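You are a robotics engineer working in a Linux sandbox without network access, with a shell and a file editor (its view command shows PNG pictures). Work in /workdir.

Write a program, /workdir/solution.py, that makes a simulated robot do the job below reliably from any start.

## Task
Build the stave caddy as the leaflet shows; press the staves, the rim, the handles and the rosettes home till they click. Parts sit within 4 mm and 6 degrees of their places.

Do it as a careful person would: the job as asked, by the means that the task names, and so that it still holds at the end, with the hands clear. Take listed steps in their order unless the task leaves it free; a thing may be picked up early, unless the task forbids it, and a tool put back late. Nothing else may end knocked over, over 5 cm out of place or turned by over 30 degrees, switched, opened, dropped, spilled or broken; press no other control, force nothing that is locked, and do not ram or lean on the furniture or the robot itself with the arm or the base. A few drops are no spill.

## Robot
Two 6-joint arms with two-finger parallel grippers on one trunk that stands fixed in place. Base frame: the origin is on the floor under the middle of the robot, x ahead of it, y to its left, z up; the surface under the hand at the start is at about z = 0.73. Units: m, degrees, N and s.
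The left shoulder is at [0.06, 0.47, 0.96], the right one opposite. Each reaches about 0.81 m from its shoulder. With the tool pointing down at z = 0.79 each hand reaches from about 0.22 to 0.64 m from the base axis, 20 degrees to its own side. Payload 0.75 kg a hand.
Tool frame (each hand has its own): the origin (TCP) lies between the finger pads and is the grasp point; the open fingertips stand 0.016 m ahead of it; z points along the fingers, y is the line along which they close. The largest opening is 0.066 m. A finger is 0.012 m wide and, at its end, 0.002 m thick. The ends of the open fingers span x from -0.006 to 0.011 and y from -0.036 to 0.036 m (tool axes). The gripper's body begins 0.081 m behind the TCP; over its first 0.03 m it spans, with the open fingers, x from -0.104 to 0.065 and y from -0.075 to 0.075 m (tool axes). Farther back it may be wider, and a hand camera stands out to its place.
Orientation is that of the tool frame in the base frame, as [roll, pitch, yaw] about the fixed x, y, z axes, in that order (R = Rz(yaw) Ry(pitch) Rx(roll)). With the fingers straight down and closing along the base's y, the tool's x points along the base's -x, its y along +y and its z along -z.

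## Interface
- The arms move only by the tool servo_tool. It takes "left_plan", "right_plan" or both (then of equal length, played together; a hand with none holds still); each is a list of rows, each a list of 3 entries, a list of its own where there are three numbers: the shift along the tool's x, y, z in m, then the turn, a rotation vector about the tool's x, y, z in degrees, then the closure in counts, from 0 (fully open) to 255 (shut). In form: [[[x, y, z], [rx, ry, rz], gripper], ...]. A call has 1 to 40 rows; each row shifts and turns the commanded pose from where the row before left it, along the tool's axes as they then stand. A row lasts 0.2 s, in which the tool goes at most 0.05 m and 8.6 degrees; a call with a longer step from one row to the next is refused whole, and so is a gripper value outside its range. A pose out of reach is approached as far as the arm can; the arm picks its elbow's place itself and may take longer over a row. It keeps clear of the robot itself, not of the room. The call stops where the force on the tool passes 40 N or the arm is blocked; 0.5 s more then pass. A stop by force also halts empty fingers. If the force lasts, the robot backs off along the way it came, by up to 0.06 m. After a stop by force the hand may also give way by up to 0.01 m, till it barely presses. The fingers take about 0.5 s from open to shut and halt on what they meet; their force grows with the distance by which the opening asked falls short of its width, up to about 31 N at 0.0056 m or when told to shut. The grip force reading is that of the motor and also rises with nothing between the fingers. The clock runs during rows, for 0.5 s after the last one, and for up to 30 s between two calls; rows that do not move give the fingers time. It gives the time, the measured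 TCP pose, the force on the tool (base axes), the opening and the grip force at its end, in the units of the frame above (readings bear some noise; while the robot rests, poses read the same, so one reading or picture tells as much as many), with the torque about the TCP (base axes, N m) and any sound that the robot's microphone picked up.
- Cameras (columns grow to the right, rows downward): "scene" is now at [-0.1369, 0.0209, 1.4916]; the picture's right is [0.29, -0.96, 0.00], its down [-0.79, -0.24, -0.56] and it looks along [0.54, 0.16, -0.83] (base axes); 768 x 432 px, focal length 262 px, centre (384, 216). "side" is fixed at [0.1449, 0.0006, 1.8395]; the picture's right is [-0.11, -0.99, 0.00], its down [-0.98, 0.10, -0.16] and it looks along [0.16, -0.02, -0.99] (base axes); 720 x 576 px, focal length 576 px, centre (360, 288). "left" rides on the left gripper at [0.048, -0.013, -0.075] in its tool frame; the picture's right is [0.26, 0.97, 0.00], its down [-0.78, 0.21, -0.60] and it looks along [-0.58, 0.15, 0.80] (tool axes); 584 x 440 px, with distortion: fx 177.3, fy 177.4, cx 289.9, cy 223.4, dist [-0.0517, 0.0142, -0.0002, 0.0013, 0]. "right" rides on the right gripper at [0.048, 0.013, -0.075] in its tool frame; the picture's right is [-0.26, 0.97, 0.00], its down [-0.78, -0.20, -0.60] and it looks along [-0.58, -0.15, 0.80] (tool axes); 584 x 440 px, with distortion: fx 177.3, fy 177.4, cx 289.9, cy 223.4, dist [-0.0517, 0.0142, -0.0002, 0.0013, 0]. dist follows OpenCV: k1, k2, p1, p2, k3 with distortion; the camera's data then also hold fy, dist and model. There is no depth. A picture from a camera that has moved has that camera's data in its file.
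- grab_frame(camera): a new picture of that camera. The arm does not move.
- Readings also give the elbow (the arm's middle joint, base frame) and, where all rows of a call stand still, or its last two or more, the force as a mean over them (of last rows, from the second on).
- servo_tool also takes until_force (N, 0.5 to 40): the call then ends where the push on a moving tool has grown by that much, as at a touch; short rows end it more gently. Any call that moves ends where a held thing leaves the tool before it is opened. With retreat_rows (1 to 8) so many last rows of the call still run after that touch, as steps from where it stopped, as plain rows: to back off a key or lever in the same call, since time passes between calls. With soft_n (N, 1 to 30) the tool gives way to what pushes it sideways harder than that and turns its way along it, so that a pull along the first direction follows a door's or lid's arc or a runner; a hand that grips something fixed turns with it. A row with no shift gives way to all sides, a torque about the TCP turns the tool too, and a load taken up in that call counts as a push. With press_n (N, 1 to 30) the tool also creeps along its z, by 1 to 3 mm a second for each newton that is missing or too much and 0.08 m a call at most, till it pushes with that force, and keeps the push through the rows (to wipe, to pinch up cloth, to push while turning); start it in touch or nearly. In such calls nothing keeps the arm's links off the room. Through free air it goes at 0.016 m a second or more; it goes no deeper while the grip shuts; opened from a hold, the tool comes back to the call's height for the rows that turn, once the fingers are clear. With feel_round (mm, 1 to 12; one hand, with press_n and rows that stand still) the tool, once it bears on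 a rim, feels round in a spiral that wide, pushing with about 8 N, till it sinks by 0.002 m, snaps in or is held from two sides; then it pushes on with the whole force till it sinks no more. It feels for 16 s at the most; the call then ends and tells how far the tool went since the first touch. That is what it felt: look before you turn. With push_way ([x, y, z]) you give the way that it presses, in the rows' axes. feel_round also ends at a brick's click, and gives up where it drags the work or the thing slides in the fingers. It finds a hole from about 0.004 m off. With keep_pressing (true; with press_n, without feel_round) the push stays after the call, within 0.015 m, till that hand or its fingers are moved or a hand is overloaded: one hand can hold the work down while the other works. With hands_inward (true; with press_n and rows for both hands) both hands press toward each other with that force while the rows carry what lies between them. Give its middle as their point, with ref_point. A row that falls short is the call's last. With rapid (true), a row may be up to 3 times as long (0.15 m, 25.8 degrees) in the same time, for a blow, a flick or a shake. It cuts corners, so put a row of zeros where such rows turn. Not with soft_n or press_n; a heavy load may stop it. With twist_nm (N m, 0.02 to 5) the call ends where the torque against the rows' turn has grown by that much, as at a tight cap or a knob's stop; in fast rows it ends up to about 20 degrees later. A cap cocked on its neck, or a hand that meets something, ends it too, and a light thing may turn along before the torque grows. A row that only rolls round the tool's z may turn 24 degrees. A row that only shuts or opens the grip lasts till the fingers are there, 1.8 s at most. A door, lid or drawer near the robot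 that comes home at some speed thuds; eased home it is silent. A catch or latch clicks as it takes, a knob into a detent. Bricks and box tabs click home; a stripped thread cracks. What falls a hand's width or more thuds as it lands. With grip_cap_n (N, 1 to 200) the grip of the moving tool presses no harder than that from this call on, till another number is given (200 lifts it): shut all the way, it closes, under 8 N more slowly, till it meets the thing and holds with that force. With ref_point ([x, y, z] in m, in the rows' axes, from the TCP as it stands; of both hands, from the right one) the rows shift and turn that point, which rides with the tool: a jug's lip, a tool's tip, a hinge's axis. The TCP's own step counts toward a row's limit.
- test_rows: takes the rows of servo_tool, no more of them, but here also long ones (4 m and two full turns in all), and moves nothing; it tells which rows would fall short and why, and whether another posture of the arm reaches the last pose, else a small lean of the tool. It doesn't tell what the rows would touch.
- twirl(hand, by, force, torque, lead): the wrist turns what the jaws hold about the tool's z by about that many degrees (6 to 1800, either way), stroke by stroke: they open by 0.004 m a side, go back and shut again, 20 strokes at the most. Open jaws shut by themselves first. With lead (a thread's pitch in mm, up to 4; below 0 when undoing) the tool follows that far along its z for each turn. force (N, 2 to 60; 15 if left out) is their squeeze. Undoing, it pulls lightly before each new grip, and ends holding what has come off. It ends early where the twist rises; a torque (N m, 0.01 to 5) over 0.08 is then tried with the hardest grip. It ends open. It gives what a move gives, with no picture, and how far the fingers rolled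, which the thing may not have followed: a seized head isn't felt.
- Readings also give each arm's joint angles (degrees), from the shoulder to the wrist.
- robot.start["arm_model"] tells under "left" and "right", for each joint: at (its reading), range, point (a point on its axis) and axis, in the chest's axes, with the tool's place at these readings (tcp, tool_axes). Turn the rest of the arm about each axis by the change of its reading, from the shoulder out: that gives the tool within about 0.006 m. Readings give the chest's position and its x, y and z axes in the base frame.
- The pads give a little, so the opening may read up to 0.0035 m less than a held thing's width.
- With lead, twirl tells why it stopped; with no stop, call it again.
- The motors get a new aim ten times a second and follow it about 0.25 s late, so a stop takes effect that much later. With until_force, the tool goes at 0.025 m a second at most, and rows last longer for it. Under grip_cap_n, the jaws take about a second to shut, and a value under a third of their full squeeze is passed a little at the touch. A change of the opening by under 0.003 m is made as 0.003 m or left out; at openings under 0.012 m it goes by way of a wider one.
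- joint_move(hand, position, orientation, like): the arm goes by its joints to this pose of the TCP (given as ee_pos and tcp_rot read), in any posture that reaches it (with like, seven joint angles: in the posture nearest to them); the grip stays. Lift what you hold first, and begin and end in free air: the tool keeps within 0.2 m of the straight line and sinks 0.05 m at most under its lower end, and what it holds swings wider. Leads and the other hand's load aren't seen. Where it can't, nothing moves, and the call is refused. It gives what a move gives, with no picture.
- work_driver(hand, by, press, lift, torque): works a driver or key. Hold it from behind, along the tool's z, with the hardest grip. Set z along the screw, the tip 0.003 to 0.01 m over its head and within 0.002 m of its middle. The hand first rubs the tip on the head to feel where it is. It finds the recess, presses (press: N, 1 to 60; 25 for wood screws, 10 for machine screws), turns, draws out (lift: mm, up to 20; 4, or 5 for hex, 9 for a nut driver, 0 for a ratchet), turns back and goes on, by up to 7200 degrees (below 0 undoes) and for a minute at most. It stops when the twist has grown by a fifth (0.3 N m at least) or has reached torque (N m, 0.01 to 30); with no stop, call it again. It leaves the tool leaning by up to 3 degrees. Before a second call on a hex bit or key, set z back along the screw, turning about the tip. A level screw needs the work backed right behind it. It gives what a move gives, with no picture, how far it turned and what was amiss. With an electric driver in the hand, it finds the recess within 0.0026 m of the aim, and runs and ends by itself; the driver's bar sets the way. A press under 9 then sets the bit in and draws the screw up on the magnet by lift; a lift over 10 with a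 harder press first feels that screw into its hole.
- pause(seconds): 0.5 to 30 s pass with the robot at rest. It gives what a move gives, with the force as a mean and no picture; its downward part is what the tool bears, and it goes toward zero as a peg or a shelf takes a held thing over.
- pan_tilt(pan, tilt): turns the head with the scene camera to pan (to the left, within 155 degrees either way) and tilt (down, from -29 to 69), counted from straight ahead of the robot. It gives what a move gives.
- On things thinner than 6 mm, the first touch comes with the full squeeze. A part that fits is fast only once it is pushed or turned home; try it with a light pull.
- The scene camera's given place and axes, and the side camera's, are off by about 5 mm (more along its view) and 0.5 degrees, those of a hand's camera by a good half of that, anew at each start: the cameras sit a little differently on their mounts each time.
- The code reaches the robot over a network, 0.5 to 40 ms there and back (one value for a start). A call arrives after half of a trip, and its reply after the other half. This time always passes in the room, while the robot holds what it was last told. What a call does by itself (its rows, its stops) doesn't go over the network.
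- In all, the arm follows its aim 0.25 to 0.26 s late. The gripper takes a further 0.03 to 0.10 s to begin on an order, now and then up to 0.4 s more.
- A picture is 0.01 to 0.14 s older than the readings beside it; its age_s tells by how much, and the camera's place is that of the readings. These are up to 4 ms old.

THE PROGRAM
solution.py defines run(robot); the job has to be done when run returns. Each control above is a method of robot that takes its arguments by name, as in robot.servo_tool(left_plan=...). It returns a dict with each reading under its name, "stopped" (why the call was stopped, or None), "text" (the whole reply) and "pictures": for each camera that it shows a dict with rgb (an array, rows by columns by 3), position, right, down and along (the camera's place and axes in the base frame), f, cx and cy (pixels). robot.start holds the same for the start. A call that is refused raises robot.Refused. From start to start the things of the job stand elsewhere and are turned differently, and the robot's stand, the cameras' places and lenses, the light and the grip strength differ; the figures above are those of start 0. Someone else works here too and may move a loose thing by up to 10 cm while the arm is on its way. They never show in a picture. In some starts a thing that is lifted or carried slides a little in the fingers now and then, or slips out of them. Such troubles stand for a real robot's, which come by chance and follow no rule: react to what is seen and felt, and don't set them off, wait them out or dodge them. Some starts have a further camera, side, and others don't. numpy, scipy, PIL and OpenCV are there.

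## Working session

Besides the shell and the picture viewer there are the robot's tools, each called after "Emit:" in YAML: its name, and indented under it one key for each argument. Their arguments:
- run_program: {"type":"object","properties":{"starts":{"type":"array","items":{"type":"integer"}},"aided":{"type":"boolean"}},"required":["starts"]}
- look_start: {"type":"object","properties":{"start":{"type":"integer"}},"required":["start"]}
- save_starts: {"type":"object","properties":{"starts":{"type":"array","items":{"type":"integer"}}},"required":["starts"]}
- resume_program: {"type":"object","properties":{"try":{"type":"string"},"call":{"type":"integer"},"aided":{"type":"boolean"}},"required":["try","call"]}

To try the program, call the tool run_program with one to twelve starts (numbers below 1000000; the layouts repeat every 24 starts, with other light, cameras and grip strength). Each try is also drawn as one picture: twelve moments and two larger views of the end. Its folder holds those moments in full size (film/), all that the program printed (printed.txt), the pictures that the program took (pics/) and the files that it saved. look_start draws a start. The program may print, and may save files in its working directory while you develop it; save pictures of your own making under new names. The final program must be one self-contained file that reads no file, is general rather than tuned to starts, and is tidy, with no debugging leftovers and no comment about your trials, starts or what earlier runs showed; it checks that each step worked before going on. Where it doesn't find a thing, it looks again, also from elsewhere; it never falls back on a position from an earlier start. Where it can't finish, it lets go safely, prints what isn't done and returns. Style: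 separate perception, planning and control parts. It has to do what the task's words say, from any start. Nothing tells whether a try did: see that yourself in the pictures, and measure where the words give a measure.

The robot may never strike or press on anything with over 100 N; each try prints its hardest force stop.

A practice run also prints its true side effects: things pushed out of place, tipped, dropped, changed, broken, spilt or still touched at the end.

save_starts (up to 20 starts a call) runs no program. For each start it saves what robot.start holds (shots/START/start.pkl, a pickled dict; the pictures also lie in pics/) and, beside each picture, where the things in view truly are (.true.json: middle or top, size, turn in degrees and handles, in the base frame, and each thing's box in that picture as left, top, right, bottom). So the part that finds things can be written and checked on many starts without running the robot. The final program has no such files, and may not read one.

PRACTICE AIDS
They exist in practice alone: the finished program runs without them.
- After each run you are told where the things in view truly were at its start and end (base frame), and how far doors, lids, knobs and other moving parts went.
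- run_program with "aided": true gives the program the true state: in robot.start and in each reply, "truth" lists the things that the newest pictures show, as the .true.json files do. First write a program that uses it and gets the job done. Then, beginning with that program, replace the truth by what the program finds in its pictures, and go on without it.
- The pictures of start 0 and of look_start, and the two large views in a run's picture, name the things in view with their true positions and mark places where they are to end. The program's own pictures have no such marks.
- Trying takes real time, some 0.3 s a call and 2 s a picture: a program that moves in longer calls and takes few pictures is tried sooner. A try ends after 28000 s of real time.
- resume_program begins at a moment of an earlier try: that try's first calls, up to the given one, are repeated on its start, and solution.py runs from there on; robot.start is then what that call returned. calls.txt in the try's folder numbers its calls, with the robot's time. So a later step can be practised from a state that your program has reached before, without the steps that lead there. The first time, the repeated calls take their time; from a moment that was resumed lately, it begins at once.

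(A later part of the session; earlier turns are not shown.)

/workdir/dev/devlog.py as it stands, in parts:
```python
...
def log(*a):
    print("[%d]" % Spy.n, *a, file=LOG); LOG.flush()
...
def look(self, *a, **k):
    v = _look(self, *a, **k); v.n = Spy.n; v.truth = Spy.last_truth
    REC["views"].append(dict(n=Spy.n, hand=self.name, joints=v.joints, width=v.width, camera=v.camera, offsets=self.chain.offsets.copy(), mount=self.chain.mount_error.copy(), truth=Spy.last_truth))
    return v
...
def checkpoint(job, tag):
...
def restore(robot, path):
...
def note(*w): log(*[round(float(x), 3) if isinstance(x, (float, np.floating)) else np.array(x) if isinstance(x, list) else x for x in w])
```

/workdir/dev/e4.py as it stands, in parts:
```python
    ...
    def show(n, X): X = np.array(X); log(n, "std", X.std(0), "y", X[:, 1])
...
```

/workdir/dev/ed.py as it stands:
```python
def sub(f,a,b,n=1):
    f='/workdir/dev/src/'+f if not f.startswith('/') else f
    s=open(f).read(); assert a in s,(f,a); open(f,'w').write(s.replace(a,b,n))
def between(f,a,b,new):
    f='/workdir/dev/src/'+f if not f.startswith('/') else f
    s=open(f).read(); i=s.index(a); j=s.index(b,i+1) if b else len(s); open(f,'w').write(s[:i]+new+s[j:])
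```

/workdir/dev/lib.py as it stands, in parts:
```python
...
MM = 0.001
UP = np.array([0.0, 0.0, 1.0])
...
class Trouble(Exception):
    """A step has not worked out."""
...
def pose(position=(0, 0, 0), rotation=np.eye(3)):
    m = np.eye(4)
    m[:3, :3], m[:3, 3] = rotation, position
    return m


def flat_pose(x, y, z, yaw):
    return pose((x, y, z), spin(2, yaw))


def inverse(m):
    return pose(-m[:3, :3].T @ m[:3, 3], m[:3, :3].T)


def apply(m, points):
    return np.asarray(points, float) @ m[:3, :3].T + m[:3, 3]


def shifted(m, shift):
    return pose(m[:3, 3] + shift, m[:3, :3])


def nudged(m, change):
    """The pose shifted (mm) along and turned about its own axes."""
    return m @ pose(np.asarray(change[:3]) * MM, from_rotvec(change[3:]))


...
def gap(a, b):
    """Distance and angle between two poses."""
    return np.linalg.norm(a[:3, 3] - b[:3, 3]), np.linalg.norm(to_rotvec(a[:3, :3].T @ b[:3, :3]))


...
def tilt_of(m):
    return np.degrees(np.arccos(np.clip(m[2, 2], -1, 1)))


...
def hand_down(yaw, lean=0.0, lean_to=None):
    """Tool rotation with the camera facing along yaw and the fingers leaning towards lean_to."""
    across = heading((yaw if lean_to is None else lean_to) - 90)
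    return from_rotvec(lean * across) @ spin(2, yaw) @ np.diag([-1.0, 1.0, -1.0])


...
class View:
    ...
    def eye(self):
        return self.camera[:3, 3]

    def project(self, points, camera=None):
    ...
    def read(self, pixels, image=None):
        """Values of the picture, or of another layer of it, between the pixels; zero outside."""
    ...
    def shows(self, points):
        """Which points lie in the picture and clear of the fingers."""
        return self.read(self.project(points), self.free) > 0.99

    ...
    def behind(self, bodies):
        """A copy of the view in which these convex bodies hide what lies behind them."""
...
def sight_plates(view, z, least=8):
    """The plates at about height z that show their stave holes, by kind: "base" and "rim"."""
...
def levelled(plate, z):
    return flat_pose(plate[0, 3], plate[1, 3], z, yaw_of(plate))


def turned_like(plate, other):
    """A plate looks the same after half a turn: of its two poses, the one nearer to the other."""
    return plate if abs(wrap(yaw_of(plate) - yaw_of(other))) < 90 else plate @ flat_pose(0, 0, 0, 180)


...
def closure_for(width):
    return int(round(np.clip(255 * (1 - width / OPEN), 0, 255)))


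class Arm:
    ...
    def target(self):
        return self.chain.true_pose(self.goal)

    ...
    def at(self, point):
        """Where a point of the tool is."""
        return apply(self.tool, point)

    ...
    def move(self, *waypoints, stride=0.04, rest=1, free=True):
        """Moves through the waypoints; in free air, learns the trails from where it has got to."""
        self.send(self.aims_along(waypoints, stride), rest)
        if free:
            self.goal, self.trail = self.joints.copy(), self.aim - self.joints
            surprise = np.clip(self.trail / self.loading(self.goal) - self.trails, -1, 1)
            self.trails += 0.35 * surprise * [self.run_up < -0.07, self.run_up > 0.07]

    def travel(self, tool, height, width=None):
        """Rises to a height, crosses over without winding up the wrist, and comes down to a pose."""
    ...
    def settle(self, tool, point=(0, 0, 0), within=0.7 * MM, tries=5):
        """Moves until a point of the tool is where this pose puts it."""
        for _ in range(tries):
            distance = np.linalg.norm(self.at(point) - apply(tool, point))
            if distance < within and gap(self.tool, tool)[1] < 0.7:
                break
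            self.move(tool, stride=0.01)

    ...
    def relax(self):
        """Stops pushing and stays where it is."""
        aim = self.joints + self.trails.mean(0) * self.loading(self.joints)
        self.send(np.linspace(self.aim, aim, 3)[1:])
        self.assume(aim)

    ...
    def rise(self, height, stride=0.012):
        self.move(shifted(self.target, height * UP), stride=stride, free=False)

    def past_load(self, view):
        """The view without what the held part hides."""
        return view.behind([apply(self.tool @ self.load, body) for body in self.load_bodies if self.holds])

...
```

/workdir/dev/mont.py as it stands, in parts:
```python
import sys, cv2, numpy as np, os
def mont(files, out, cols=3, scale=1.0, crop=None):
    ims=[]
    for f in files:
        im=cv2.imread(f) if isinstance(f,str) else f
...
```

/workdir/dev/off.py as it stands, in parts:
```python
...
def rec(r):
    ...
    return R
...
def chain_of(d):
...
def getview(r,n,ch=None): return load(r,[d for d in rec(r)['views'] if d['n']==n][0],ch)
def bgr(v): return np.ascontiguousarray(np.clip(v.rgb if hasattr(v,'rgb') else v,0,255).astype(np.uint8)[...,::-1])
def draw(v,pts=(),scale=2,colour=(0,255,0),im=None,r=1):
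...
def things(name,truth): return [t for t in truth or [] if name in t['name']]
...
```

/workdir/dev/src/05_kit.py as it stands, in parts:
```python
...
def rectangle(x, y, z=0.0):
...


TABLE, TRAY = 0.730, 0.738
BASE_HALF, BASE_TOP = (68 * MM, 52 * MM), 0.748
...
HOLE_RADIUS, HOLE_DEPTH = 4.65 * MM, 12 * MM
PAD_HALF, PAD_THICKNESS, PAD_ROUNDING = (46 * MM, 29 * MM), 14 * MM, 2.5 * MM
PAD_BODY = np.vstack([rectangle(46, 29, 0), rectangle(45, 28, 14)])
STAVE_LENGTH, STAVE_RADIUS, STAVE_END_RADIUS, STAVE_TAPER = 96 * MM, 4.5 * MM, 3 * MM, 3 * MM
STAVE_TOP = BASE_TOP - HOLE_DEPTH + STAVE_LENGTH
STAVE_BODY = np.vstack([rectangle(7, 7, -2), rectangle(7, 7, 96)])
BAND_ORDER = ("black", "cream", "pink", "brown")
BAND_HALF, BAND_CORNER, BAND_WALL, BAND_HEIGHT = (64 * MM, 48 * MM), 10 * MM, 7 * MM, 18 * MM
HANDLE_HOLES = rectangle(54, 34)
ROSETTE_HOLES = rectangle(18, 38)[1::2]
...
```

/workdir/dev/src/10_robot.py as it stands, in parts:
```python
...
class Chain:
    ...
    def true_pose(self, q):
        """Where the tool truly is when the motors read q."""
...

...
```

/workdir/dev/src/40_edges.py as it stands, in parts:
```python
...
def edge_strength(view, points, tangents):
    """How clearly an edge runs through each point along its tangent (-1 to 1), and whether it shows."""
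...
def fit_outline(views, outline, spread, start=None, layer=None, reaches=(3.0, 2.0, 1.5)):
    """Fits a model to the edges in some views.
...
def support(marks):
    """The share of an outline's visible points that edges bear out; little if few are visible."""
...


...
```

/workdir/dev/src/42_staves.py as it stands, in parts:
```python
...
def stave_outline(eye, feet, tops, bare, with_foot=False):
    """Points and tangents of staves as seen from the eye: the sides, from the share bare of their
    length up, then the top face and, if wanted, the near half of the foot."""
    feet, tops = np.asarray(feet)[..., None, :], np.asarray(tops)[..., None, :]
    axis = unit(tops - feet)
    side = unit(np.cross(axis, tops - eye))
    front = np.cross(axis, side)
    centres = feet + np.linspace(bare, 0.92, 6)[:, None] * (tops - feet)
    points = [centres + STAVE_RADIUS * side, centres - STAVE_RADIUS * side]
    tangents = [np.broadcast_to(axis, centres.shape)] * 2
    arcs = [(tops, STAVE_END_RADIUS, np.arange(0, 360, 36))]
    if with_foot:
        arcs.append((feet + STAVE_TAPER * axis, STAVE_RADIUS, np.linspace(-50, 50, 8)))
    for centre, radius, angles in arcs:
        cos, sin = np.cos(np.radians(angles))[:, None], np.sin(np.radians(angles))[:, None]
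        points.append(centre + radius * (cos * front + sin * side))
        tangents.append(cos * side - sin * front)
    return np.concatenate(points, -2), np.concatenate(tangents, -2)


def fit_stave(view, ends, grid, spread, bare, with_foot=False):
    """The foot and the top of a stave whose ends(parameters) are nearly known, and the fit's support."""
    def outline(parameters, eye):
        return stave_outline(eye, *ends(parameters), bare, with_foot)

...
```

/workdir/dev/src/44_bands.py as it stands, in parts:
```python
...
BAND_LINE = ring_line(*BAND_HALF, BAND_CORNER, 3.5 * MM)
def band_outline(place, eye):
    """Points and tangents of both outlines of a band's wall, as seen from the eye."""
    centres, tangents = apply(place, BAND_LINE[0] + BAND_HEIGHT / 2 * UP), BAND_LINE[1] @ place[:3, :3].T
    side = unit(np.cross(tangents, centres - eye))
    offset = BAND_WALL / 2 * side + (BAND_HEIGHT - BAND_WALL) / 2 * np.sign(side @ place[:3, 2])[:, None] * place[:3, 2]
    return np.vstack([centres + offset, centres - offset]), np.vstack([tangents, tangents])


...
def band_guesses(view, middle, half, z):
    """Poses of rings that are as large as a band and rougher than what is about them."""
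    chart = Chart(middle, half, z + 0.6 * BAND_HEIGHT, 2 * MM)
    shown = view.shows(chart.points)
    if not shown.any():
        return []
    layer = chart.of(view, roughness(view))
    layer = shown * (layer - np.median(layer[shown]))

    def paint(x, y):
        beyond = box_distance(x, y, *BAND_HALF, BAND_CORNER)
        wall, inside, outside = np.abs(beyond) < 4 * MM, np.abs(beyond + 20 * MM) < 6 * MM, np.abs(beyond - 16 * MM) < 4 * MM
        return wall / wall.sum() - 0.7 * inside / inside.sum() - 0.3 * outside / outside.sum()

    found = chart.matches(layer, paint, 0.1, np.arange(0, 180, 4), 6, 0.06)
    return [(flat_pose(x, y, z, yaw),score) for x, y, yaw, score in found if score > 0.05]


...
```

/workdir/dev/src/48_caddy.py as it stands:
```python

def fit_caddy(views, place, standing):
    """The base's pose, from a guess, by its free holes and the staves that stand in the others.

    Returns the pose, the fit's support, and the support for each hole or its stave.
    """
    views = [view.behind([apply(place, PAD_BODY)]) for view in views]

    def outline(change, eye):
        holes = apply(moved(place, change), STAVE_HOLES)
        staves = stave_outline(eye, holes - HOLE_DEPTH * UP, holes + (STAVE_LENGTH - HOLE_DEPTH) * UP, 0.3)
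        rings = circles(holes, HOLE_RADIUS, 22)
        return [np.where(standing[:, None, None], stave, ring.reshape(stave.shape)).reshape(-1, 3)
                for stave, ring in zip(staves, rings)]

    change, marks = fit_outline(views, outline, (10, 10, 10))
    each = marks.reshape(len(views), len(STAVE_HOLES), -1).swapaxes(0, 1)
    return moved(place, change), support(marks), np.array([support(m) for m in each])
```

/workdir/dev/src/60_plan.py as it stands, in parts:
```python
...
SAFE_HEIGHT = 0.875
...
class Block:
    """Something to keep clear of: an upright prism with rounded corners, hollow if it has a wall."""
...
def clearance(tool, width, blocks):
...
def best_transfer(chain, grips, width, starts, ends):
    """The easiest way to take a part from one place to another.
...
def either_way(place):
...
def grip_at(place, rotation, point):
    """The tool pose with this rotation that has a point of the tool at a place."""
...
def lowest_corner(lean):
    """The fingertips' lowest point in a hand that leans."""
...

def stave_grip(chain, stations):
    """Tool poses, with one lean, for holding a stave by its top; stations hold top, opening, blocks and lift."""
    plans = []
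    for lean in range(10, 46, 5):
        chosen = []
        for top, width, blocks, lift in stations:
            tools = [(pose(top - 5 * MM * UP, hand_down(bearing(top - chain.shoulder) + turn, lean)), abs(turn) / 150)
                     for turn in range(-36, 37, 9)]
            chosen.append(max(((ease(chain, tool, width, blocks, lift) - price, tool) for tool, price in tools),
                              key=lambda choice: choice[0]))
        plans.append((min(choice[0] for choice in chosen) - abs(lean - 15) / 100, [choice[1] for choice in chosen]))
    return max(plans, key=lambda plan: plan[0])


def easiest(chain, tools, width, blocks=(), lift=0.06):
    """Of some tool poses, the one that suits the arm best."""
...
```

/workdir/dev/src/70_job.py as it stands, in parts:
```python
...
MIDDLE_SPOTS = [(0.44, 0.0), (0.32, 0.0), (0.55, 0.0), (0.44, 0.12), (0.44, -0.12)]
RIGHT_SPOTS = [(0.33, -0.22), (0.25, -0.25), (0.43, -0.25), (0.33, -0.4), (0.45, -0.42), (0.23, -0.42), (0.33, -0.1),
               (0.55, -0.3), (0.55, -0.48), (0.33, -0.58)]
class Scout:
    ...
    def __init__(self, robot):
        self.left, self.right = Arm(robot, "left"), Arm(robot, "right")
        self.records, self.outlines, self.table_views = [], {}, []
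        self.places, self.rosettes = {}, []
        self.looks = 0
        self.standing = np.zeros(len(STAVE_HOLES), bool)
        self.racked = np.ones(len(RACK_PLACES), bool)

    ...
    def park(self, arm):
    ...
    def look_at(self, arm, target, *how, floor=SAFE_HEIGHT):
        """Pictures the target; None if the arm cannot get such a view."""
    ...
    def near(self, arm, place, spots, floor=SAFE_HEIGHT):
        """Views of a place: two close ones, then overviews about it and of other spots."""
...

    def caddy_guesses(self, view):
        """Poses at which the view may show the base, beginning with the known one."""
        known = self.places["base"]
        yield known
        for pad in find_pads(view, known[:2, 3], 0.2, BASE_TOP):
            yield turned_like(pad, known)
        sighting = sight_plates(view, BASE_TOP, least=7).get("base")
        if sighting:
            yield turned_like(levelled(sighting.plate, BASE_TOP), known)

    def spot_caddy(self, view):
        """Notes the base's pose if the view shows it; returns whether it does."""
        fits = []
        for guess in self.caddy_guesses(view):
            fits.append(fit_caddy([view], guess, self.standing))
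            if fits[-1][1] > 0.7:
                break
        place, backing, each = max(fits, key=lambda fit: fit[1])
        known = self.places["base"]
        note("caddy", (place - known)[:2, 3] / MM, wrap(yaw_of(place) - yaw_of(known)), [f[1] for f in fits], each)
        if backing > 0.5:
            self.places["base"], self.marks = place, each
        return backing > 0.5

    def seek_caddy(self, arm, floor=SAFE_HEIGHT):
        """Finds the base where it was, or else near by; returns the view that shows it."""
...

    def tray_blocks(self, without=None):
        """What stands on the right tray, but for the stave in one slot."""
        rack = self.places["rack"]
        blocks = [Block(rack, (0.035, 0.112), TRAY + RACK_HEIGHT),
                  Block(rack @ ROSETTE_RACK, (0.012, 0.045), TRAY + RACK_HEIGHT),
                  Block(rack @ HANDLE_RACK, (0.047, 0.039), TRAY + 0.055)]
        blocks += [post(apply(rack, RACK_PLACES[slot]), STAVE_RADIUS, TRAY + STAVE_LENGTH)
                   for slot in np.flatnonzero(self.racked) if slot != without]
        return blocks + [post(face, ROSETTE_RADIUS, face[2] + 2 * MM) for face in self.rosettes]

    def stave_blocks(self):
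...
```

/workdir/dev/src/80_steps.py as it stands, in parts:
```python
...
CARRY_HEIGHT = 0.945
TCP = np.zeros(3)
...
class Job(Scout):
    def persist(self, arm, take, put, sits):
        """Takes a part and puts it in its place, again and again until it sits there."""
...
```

View /workdir/v/a.png

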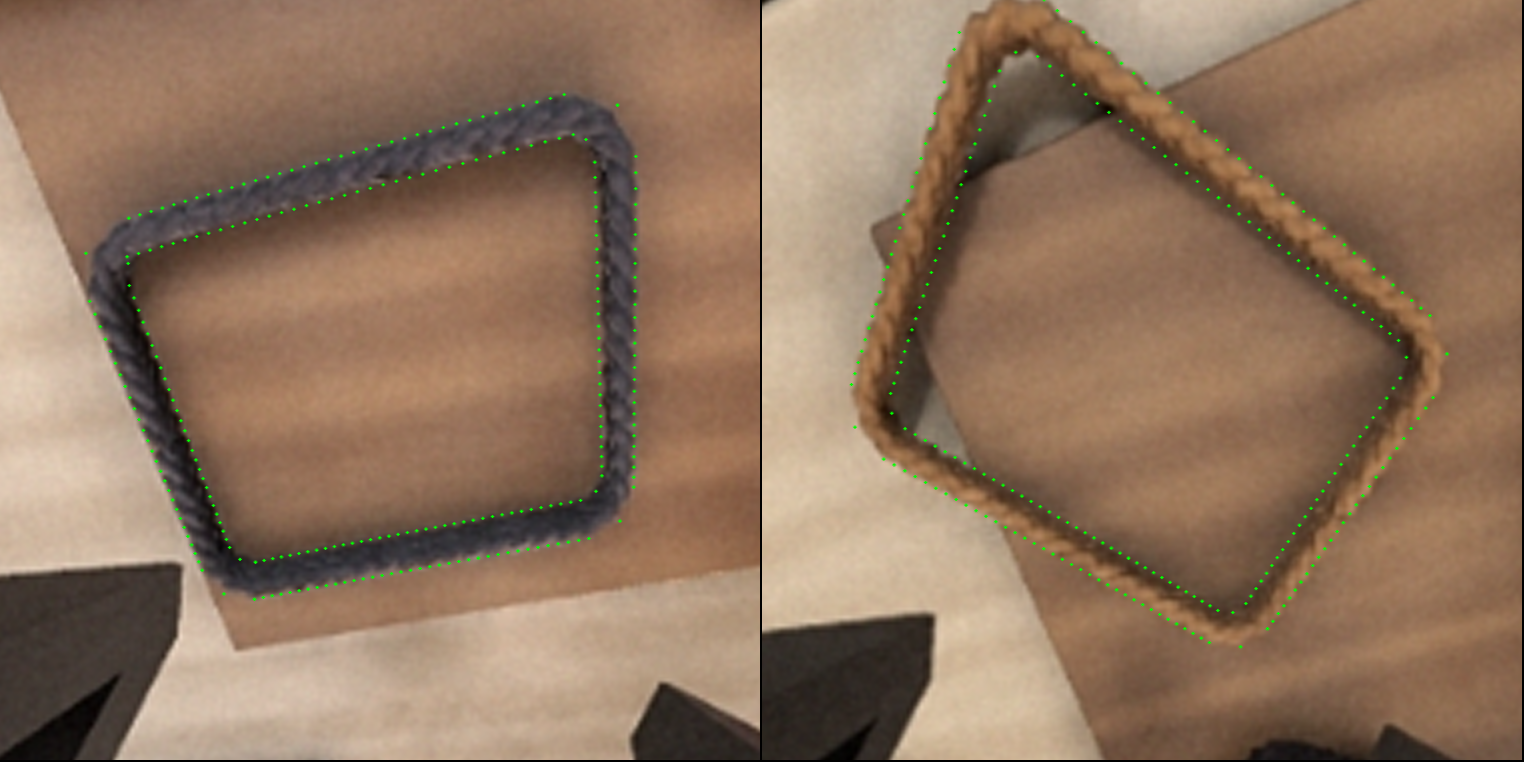

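```bash
cd /workdir/dev; python - <<'E'
from ed import *
sub('05_kit.py','(64 * MM, 48 * MM), 10 * MM, 7 * MM, 18 * MM','(64 * MM, 48 * MM), 12 * MM, 7 * MM, 18 * MM')
sub('05_kit.py','BAND_ORDER = ("black", "cream", "pink", "brown")\n','''# The bands from the lowest up, each with its look: the logarithms of red / green, blue / green and green.
BANDS = {"black": (0.1, 0.0, 4.2), "cream": (0.06, -0.08, 5.4), "pink": (0.37, 0.0, 5.05), "brown": (0.31, -0.35, 4.95)}
''')
sub('05_kit.py','TABLE, TRAY =','''def cuboid(x, y, low, high, middle=(0, 0)):
    return np.vstack([rectangle(x, y, low), rectangle(x, y, high)]) + np.array([*middle, 0]) * MM


def frame(x, y, inner_x, inner_y, height):
    """The corners of a frame's four bars."""
    return [bar for side in (-1, 1) for bar in (cuboid(x, (y - inner_y) / 2, 0, height, (0, side * (y + inner_y) / 2)),
                                                cuboid((x - inner_x) / 2, y, 0, height, (side * (x + inner_x) / 2, 0)))]


TABLE, TRAY =''')
sub('05_kit.py','PAD_BODY = np.vstack([rectangle(46, 29, 0), rectangle(45, 28, 14)])','PAD_BODY = cuboid(46, 29, 0, 13)')
sub('05_kit.py','STAVE_BODY = np.vstack([rectangle(7, 7, -2), rectangle(7, 7, 96)])','STAVE_BODY = cuboid(7, 7, -2, 96)')
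sub('05_kit.py','HANDLE_HOLES =','BAND_BODY = frame(68, 52, 60, 44, 18)\nHANDLE_HOLES =')
sub('44_bands.py','''    offset = BAND_WALL / 2 * side + (BAND_HEIGHT - BAND_WALL) / 2 * np.sign''','''    offset = 3 * MM * side + 5.2 * MM * np.sign''')
between('44_bands.py','    return [(flat_pose(x, y, z, yaw),score)',None,'''    return [flat_pose(x, y, z, yaw) for x, y, yaw, score in found if score > 0.16]


def fit_band(views, place, spread):
    """A band's pose, from a guess, and its support; spread is that of its shifts (mm) and turns."""
    change, marks = fit_outline(views, lambda c, eye: band_outline(nudged(place, c), eye), spread, reaches=(5, 3, 2))
    return nudged(place, change), support(marks)


def band_colour(view, place):
    """The colour that most of a band's top has, and the share that has it."""
    top = apply(place, BAND_LINE[0] + (BAND_HEIGHT - 2 * MM) * UP)
    top = top[view.shows(top)]
    if len(top) < 30:
        return None, 0.0
    red, green, blue = np.log(view.read(view.project(top)) + 10).T
    looks = np.column_stack([red - green, blue - green, green])[:, None] - list(BANDS.values())
    votes = np.bincount(np.linalg.norm(looks * [1, 1, 0.3], axis=2).argmin(1), minlength=len(BANDS))
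    return list(BANDS)[votes.argmax()], votes.max() / len(top)


def find_bands(view, middle, half, z, spread=(8, 8, 3, 1, 1, 8)):
    """The poses of the bands that the view seems to show at about height z, by colour."""
    found = {}
    for place, backing in (fit_band([view], guess, spread) for guess in band_guesses(view, middle, half, z)):
        colour, share = band_colour(view, place)
        if backing > 0.45 and share > 0.65:
            found.setdefault(colour, place)
    return found
''')
open('src/40_edges.py','a').write('''

def fit_load(view, tool, load, outline, reaches=(3, 2, 1.5)):
    """The pose in the tool frame of a part that may have slid or swung in the fingers, and its support.

    outline(pose, eye) gives the part's points and tangents.
    """
    def moved_outline(change, eye):
        return outline(nudged(tool, change) @ load, eye)

    trials = np.array([(x, 0, z, 0, swing, 0) for x in range(-8, 9, 2) for z in range(-4, 11, 2) for swing in range(-16, 17, 2)])
    points, tangents = np.swapaxes([moved_outline(trial, view.eye) for trial in trials], 0, 1)
    starts = [np.zeros(6), trials[edge_strength(view, points, tangents)[0].mean(1).argmax()]]
    fits = [fit_outline([view], moved_outline, (3, 1, 3, 3, 5, 2), start, reaches=reaches) for start in starts]
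    change, marks = max(fits, key=lambda fit: support(fit[1]))
    note("load", change, [support(f[1]) for f in fits])
    return nudged(np.eye(4), change) @ load, support(marks)
''')
sub('42_staves.py','np.linspace(bare, 0.92, 6)','np.linspace(bare, 0.95, 6)')
between('48_caddy.py','def fit_caddy','    def outline','''def fit_caddy(views, place, standing, layers):
    """The base's pose, from a guess, by its free holes and by the staves above so many bands.

    Returns the pose, the fit's support, and the support for each hole or its stave.
    """
    bare = max(0.3, (HOLE_DEPTH + layers * BAND_HEIGHT + 2 * MM) / STAVE_LENGTH)
    if not standing.all():
        views = [view.behind([apply(place, PAD_BODY)]) for view in views]

''')
sub('48_caddy.py','HOLE_DEPTH) * UP, 0.3)','HOLE_DEPTH) * UP, bare)')
sub('70_job.py','fit_caddy([view], guess, self.standing)','fit_caddy([view], guess, self.standing, self.layers)')
sub('70_job.py','        self.looks = 0\n','        self.looks, self.layers = 0, 0\n')
sub('70_job.py','''        sighting = sight_plates(view, BASE_TOP, least=7)''','''        if self.layers:
            for band in band_guesses(view, known[:2, 3], 0.25, self.layer_height(-1)):
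                yield turned_like(levelled(band, BASE_TOP), known)
        sighting = sight_plates(view, BASE_TOP, least=7)''')
sub('70_job.py','    def caddy_guesses','''    def layer_height(self, more=0):
        return BASE_TOP + (self.layers + more) * BAND_HEIGHT

    def caddy_guesses''')
sub('70_job.py','    def tray_blocks','''    def seek_band(self, colour):
        """Finds a band in two views that agree, and notes the other bands that they show."""
        arm = self.left
        start = self.places[colour][:3, 3] if colour in self.places else np.array([*LEFT_SPOTS[0], TRAY])
        for view, spot in self.near(arm, start, LEFT_SPOTS + MIDDLE_SPOTS):
            found = find_bands(view, spot, 0.28, TRAY)
            self.places.update(found)
            if colour in found:
                band = found[colour]
                second = self.look_at(arm, band[:3, 3], 0.22, -25)
                again = find_bands(second, band[:2, 3], 0.28, band[2, 3]) if second else {}
                self.places.update(again)
                if colour in again and np.linalg.norm((again[colour] - band)[:2, 3]) < 0.012:
                    self.places[colour] = fit_band([view, second], again[colour], (8, 8, 8, 4, 4, 8))[0]
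                    return self.places[colour]
        raise Trouble("the %s band is not to be seen" % colour)

    def band_blocks(self):
        """The bands that wait for their turn."""
        return [Block(self.places[colour], np.add(BAND_HALF, BAND_WALL / 2), TRAY + BAND_HEIGHT, BAND_CORNER, BAND_WALL)
                for colour in list(BANDS)[self.layers + 1:] if colour in self.places]

    def tray_blocks''')
sub('70_job.py','RIGHT_SPOTS =','''LEFT_SPOTS = [(0.43, 0.28), (0.33, 0.22), (0.53, 0.2), (0.56, 0.38), (0.33, 0.4), (0.25, 0.28), (0.45, 0.48), (0.62, 0.28)]
RIGHT_SPOTS =''')
sub('60_plan.py','def stave_grip','''def band_grips():
    """Grips of a band's wall whose inner finger comes between two staves."""
    walls = [((x + shift, 48, 7), 0) for x in (-18, 18) for shift in (-4, 0, 4)] + [((64, y, 7), 90) for y in (-4, 0, 4)]
    return [(grip_at(np.array(place) * MM, hand_down(yaw + turn, lean), lowest_corner(lean) * [0.5, 0, 1]), abs(lean) / 100)
            for place, yaw in walls for turn in (0, 180) for lean in range(-32, 41, 8)]


def stave_grip''')
open('src/80_steps.py','a').write('''
    # The bands

    def slip_on_bands(self):
        self.park(self.right)
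        while self.layers < len(BANDS):
            self.colour = list(BANDS)[self.layers]
            self.persist(self.left, self.take_band, self.put_band, self.band_sits)
            self.layers += 1
            checkpoint(self, "band")
        self.park(self.left)

    def band_places(self, depth):
        """The poses of a band whose underside is so far below the staves' tops."""
        return either_way(levelled(self.places["base"], STAVE_TOP - depth))

    def take_band(self, arm):
        band = self.seek_band(self.colour)
        easy, grip, band, _ = best_transfer(arm.chain, band_grips(), 0.022, (either_way(band), self.band_blocks(), 0.1),
                                            (self.band_places(0.018), self.stave_blocks(), 0.04))
        note("band grip", band[:3, 3] / MM, tilt_of(band), easy, 180 - tilt_of(grip), grip[:3, 3] / MM)
        arm.travel(shifted(band @ grip, 0.05 * UP), SAFE_HEIGHT, 0.04)
        seen, backing = fit_band([arm.look()], band, (5, 5, 1, 0.5, 0.5, 3))
        note("band again", (seen - band)[:3, 3] / MM, backing)
        if backing < 0.4:
            raise Trouble("the band is no longer where it was")
        self.close_on(arm, seen, grip, 0.022, 0.016, BAND_BODY)
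        arm.rise(0.03)

    def close_on(self, arm, part, grip, width, depth, bodies):
        """Comes down on a part by this depth, with the fingers so far apart, and grips it."""
        tool = part @ grip
        arm.closure = closure_for(width)
        arm.move(shifted(tool, depth * UP), stride=0.02)
        arm.settle(shifted(tool, depth * UP), within=1.2 * MM, tries=3)
        arm.move(tool, stride=0.008)
        miss = apply(inverse(tool), arm.at(TCP))
        arm.grip(0)
        note("closed", arm.width, miss / MM)
        if not arm.holds:
            raise Trouble("it is not in the fingers")
        arm.load, arm.load_bodies = inverse(grip @ pose(miss * [1, 0, 1])), bodies

    def hover(self, arm, places, outline, least):
        """Holds the load over the caddy and looks at both; returns the load's pose there."""
        def chosen():
            return easiest(arm.chain, [place @ inverse(arm.load) for place in places()], arm.width, lift=0.02)

        arm.travel(chosen(), max(chosen()[2, 3] + 0.01, arm.target[2, 3]))
        view = arm.look()
        load, backing = fit_load(view, arm.tool, arm.load, outline)
        if backing < least:
            raise Trouble("it is not to be seen in the fingers")
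        arm.load = load
        if not self.spot_caddy(arm.past_load(view)):
            self.seek_caddy(arm, CARRY_HEIGHT)
            raise Trouble("the base is no longer where it was")
        return min(places(), key=lambda place: gap(place, arm.tool @ load)[1])

    def put_band(self, arm):
        if arm.target[2, 3] < STAVE_TOP + 0.045:
            arm.rise(STAVE_TOP + 0.045 - arm.target[2, 3], stride=0.03)
        band = self.hover(arm, lambda: self.band_places(-0.018), band_outline, 0.4)
        tool, middle = levelled(band, STAVE_TOP) @ inverse(arm.load), arm.load[:3, 3]
        depths = np.arange(0.012, STAVE_TOP - self.layer_height(), MM)
        depth = max([0.012] + [d for d in depths if clearance(shifted(tool, -d * UP), 0.013, self.stave_blocks()) > 2 * MM])
        arm.move(shifted(tool, 5 * MM * UP))
        arm.settle(shifted(tool, 4 * MM * UP), middle, within=MM)
        note("over", (arm.at(middle) - band[:3, 3]) / MM, gap(arm.tool, tool)[1], "depth", depth / MM)
        arm.move(shifted(tool, -depth * UP), stride=0.004, free=False)
        load, backing = fit_load(arm.look(), arm.tool, arm.load, band_outline)
        seen = arm.tool @ load
        note("lowered", (seen - levelled(band, STAVE_TOP - depth))[:3, 3] / MM, tilt_of(seen), backing, arm.force)
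        if tilt_of(seen) > 6 or seen[2, 3] > STAVE_TOP - depth + 7 * MM:
            raise Trouble("the band has caught on a stave")
        arm.relax()
        arm.grip(0.013)
        arm.rise(0.05)

    def band_sits(self, arm):
        arm.closure = 0
        view = self.seek_caddy(arm, 0.9)
        place = levelled(self.places["base"], self.layer_height())
        band, backing = fit_band([view], place, (2, 2, 5, 3, 3, 2))
        note("band on", (band - place)[:3, 3] / MM, tilt_of(band), backing, band_colour(view, band))
        return backing > 0.4 and band_colour(view, band)[0] == self.colour
''')
E
cat > e9.py <<'E'

@guarded
def run(robot):
    job = restore(robot, CK)
    job.slip_on_bands(); checkpoint(job, "bands")
E
cat > res.sh <<'E'
#!/bin/bash
# usage: res.sh RUN CALL script -> builds a solution that resumes from that checkpoint
cd /workdir/dev; echo "CK = '/workdir/runs/$1/ck_$2.pkl'" > ckname.py; ls /workdir/runs/$1/ck_$2.pkl >/dev/null && ./build.sh devlog.py ckname.py $3 && python -c "import lib"
E
chmod +x res.sh; ./res.sh 021_start9 450 e9.py
```

```text
(no output)
```

Emit:
resume_program:
  try: "021_start9"
  call: 450
  aided: true

```text
start 9: the program ran to its end; ended at 882 s after 70 calls; force stops 0; side effects: none; picture: runs/022_start9/film.png
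truly, at the start (base frame, m): drilled caddy base middle [0.533, -0.029, 0.739], turned 114.0 degrees; lining pad middle [0.444, -0.457, 0.745], turned -168.0 degrees; plaited band middle [0.595, 0.216, 0.747], turned -89.0 degrees; plaited band middle [0.46, 0.34, 0.747], turned 3.0 degrees; plaited band middle [0.613, 0.394, 0.747], turned -177.0 degrees; plaited band middle [0.451, 0.201, 0.747], turned 87.0 degrees; wooden stave middle [0.625, -0.225, 0.786], turned -90.0 degrees; wooden stave middle [0.625, -0.275, 0.786], turned -90.0 degrees; wooden stave middle [0.625, -0.325, 0.786], turned -90.0 degrees; wooden stave middle [0.625, -0.375, 0.786], turned -90.0 degrees; wooden stave middle [0.625, -0.425, 0.786], turned -90.0 degrees; wooden stave middle [0.67, -0.225, 0.786], turned -90.0 degrees; wooden stave middle [0.67, -0.275, 0.786], turned -90.0 degrees; wooden stave middle [0.67, -0.325, 0.786], turned -90.0 degrees; wooden stave middle [0.67, -0.375, 0.786], turned -90.0 degrees; wooden stave middle [0.67, -0.425, 0.786], turned -90.0 degrees
truly, at the end (base frame, m): drilled caddy base middle [0.4, -0.013, 0.739], turned 173.0 degrees; lining pad middle [0.4, -0.01, 0.755], turned 173.0 degrees; plaited band middle [0.402, 0.006, 0.762], turned 173.0 degrees; plaited band middle [0.46, 0.34, 0.747], turned 3.0 degrees; plaited band middle [0.613, 0.394, 0.747], turned -177.0 degrees; plaited band middle [0.451, 0.201, 0.747], turned 87.0 degrees; wooden stave middle [0.44, 0.021, 0.784], turned -54.0 degrees; wooden stave middle [0.456, -0.001, 0.784], turned -30.0 degrees; wooden stave middle [0.404, 0.025, 0.784], turned -53.0 degrees; wooden stave middle [0.369, 0.029, 0.784], turned -47.0 degrees; wooden stave middle [0.451, -0.037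, 0.784], turned -51.0 degrees; wooden stave middle [0.349, 0.012, 0.784], turned -51.0 degrees; wooden stave middle [0.431, -0.055, 0.784], turned -60.0 degrees; wooden stave middle [0.396, -0.05, 0.784], turned -52.0 degrees; wooden stave middle [0.344, -0.024, 0.784], turned -38.0 degrees; wooden stave middle [0.36, -0.046, 0.784], turned 0.0 degrees
e 1644, in persist
    raise Trouble("it does not come to sit right")
<run_path>.Trouble: it does not come to sit right
```

```bash
cd /workdir/runs; cat 022_start9/log.txt | cut -c1-150 | sed 's/  */ /g' | head -44; cd ../dev; cat > q.py <<'E'
from off import *
R=rec('022_start9'); print([d['n'] for d in R['views']])
ims=[bgr(load('022_start9',d))[:350] for d in R['views'][2:8]]
mont(ims,'/workdir/v/a.png',3,0.9)
E
python q.py
```

```text
[458] band grip [601.25 216.39 733.88] 2.5 0.704 8.0 [18.66 48. 23.86]
[460] band again [ 1.18 3.17 -3.32] 0.348
[460] TROUBLE the band is no longer where it was
[465] caddy [0.48 0.18] -0.171 [0.83] [0.86 0.82 1. 0.53 0.88 0.95 0.82 1. 0.55 0.85]
[465] band on [ -0.75 -0.57 -12.61] 9.375 0.385 ('brown', np.float64(0.5384615384615384))
[469] band grip [600.19 216.25 737.17] 1.3 0.702 8.0 [18.66 48. 23.86]
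[471] band again [-2.21 1.34 0.51] 0.601
[477] closed 0.004 [-0.67 -0.46 -0.16]
[481] load [-0.32 0.8 14.52 2.25 -1.87 -0.35] [0.32 0.52]
[481] caddy [-0.56 1.13] 0.063 [0.71] [0.75 0.65 0.9 0.55 0. 1. 1. 0.61 0.6 0.61]
[483] over [ -0.02 0.39 -14.58] 0.229 depth 37.0
[485] load [ 0.07 6.24 2.48 6.46 6.68 -2. ] [0.4 0.43]
[485] lowered [-1.7 0.68 6.33] 9.276 0.43 [ 0.4 -0.4 2.7]
[485] TROUBLE the band has caught on a stave
[489] load [ 1.8 0.52 12.4 1.29 7.59 -0.51] [0.42 0.48]
[489] caddy [-0.39 3.42] 0.691 [0.28 0.83] [0.72 0.77 1. 0.86 0.3 1. 1. 0.86 0.67 0.85]
[493] over [ 0.18 -0.33 -14.18] 0.131 depth 45.0
[495] load [ 0.38 4.25 15.89 5.88 -8.87 -0.04] [0.31 0.38]
[495] lowered [ 8.99 -2.62 -10.05] 10.843 0.378 [0.5 0.1 2.7]
[495] TROUBLE the band has caught on a stave
[499] load [-1.98 1.46 3.81 2.1 1.06 -0.23] [0.33 0.31]
[499] TROUBLE it is not to be seen in the fingers
[503] load [ 7.43 1.33 11.72 1.75 -2.11 -0.88] [0.32 0.37]
[503] TROUBLE it is not to be seen in the fingers
[507] load [ 0.04 0.7 8.58 1.47 -7.46 0.04] [0.41 0.41]
[507] caddy [-1.5 2.23] -0.281 [0.89] [0.61 0.99 0.95 0.88 0. 0.96 0.92 0. 0.8 0.77]
[513] over [ -0.26 -0.07 -14.13] 0.289 depth 51.0
[515] load [-4.92 -2.49 3.14 -3.83 -0.89 0.02] [0.44 0.52]
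[515] lowered [ 9.75 0.16 -2.78] 3.844 0.515 [ 0.7 -1.5 1.6]
[520] caddy [-0.22 0.22] 0.972 [0.83] [1. 0.91 0.83 0.66 0.82 0.86 0.86 0.82 0.88 0.76]
[520] band on [1.52 1.76 4.01] 12.211 0.456 ('brown', np.float64(0.4461538461538462))
[520] Traceback (most recent call last):
 File "solution.py", line 2017, in run
 try: f(robot)
 ~^^^^^^^
 File "solution.py", line 2028, in run
 job.slip_on_bands(); checkpoint(job, "bands")
 ~~~~~~~~~~~~~~~~~^^
 File "solution.py", line 1867, in slip_on_bands
 self.persist(self.left, self.take_band, self.put_band, self.band_sits)
 ~~~~~~~~~~~~^^^^^^^^^^^^^^^^^^^^^^^^^^^^^^^^^^^^^^^^^^^^^^^^^^^^^^^^^^
 File "solution.py", line 1644, in persist
 raise Trouble("it does not come to sit right")
<run_path>.Trouble: it does not come to sit right
[452, 454, 456, 458, 460, 465, 467, 469, 471, 481, 485, 489, 495, 499, 503, 507, 515, 520]
```

View /workdir/v/a.png

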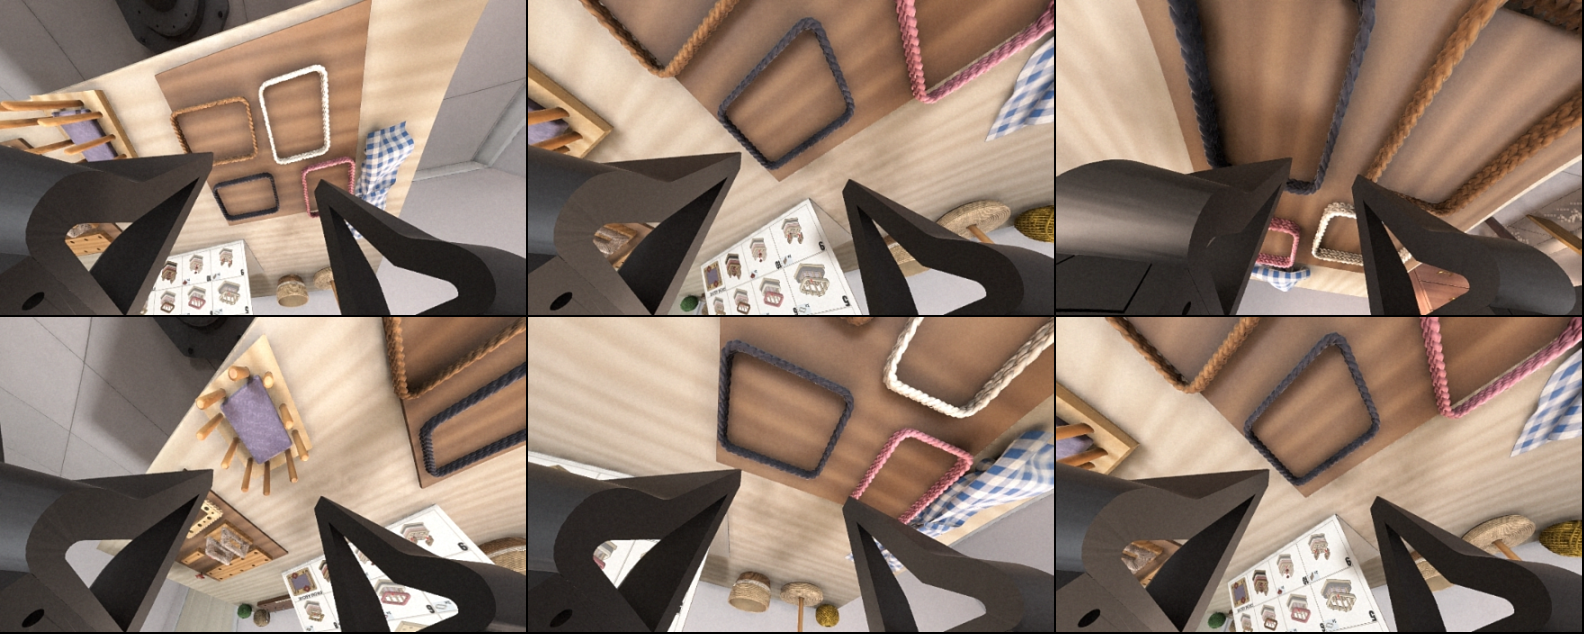

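```bash
cd /workdir/dev; cat > q.py <<'E'
from off import *
R=rec('022_start9')
ch=chain_of(R['views'][0])
v=getview('022_start9',471)
band=flat_pose(.59798,.21759,.7377,0)
g=band_guesses(getview('022_start9',469),(0.6,0.21),0.2,TRAY)[0]
band,b=fit_band([getview('022_start9',469),getview('022_start9',467)],g,(8,8,.5,.1,.1,8)); print(band[:3,3],b)
q=[x for x in R['notes'] if x[1]==477][0][5]
load_=inverse(ch.true_pose(q))@band
ims=[draw(v,band_outline(band,v.eye)[0],1.35)[:470]]
for n in (481,485,489):
    v=getview('022_start9',n); T=ch.true_pose(v.joints)
    ims.append(draw(v,band_outline(T@load_,v.eye)[0],1.35)[:470])
    print(things('band',v.truth)[0])
mont(ims,'/workdir/v/a.png',2,1)
E
python q.py
```

```text
[0.6  0.22 0.74] 0.7073918269230769
{'name': 'plaited band', 'centre': [0.403, -0.021, 0.859], 'size': [0.135, 0.103, 0.018], 'yaw': 172.0, 'tilt': 1, 'foot_top_z': [0.848, 0.869]}
{'name': 'plaited band', 'centre': [0.401, -0.021, 0.818], 'size': [0.135, 0.103, 0.018], 'yaw': 172.0, 'tilt': 2, 'foot_top_z': [0.808, 0.829]}
{'name': 'plaited band', 'centre': [0.4, -0.018, 0.866], 'size': [0.135, 0.103, 0.018], 'yaw': 172.0, 'tilt': 3, 'foot_top_z': [0.853, 0.879]}
```

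View /workdir/v/a.png

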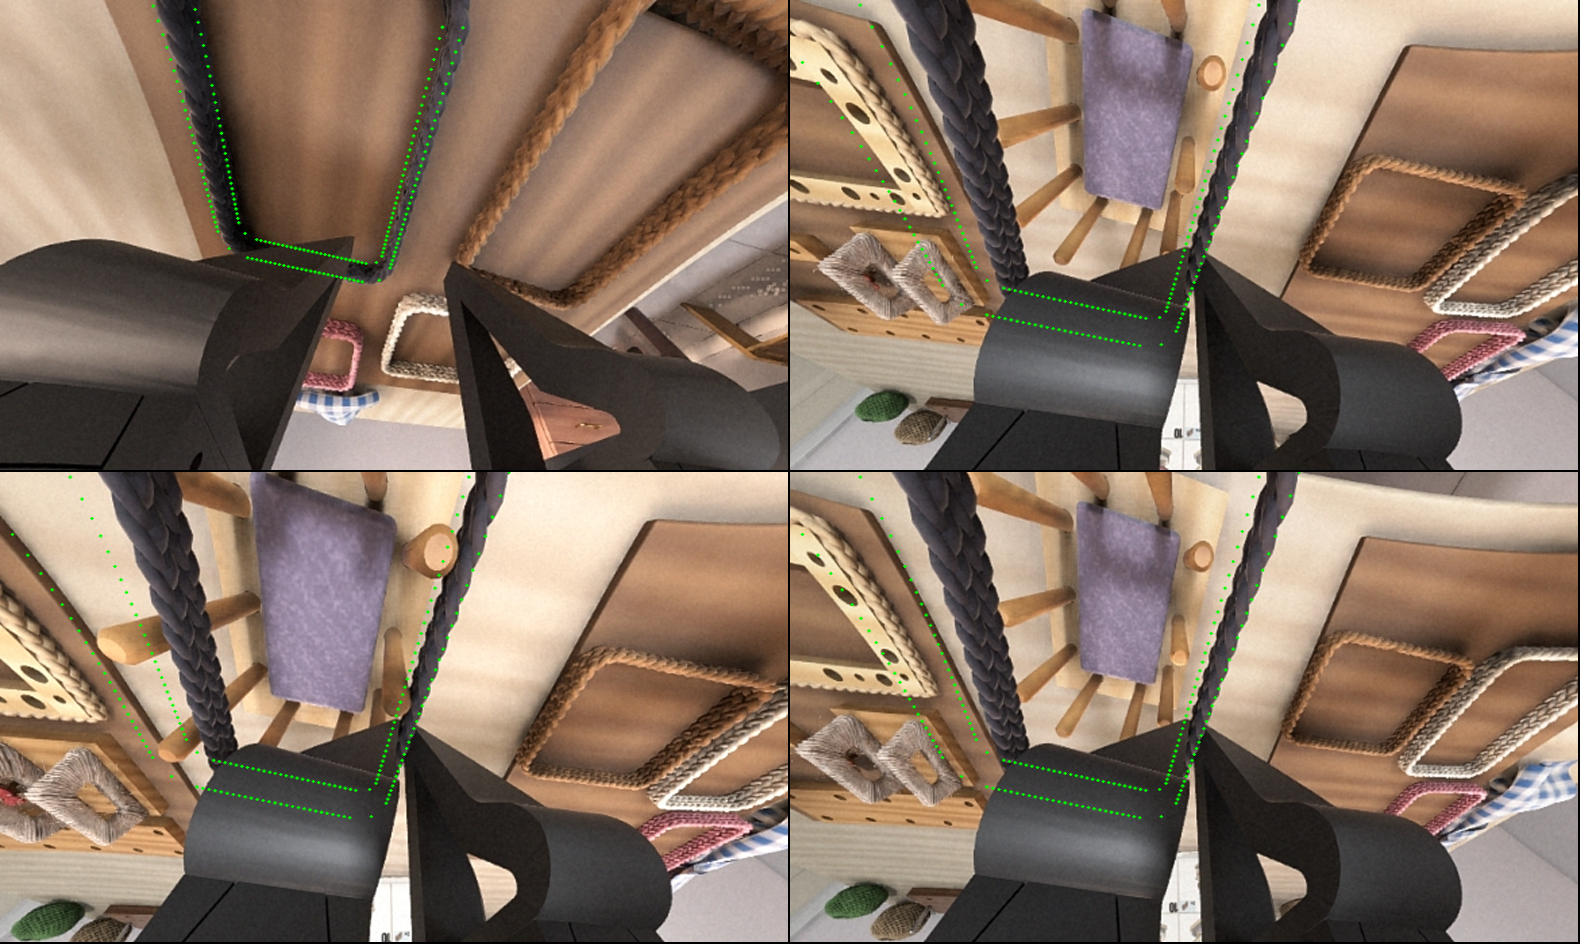

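```bash
cd /workdir/dev; cat > q.py <<'E'
from off import *
R=rec('022_start9')
ims=[]
for n in (481,485):
    v=getview('022_start9',n); T=v.chain.true_pose(v.joints); t=things('band',v.truth)[0]
    print(T[:3,3],v.eye,T[:3,:3].round(2).tolist(),v.width)
    b=flat_pose(t['centre'][0],t['centre'][1],t['centre'][2]-0.009,t['yaw'])
    im=draw(v,band_outline(b,v.eye)[0],1.35)
    draw(v,[np.add(s['centre'],[0,0,0.048]) for s in things('wooden stave',v.truth)],1.35,(255,0,0),im,3)
    ims.append(im[:470])
mont(ims,'/workdir/v/a.png',2,1)
E
python q.py; ls ../runs/022_start9/pics | tr '\n' ' ' | head -c 600
```

```text
[0.43 0.02 0.87] [0.38 0.02 0.94] [[-0.98, 0.14, 0.14], [0.14, 0.99, -0.02], [-0.14, -0.0, -0.99]] 0.0044
[0.43 0.02 0.83] [0.38 0.02 0.9 ] [[-0.98, 0.14, 0.12], [0.14, 0.99, 0.02], [-0.11, 0.04, -0.99]] 0.0044
504_left.json 504_left.png 506_left.json 506_left.png 508_left.json 508_left.png 510_left.json 510_left.png 512_left.json 512_left.png 517_left.json 517_left.png 519_left.json 519_left.png 522_left.json 522_left.png 524_left.json 524_left.png 534_left.json 534_left.png 538_left.json 538_left.png 542_left.json 542_left.png 549_left.json 549_left.png 553_left.json 553_left.png 557_left.json 557_left.png 561_left.json 561_left.png 569_left.json 569_left.png 575_left.json 575_left.png 
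```

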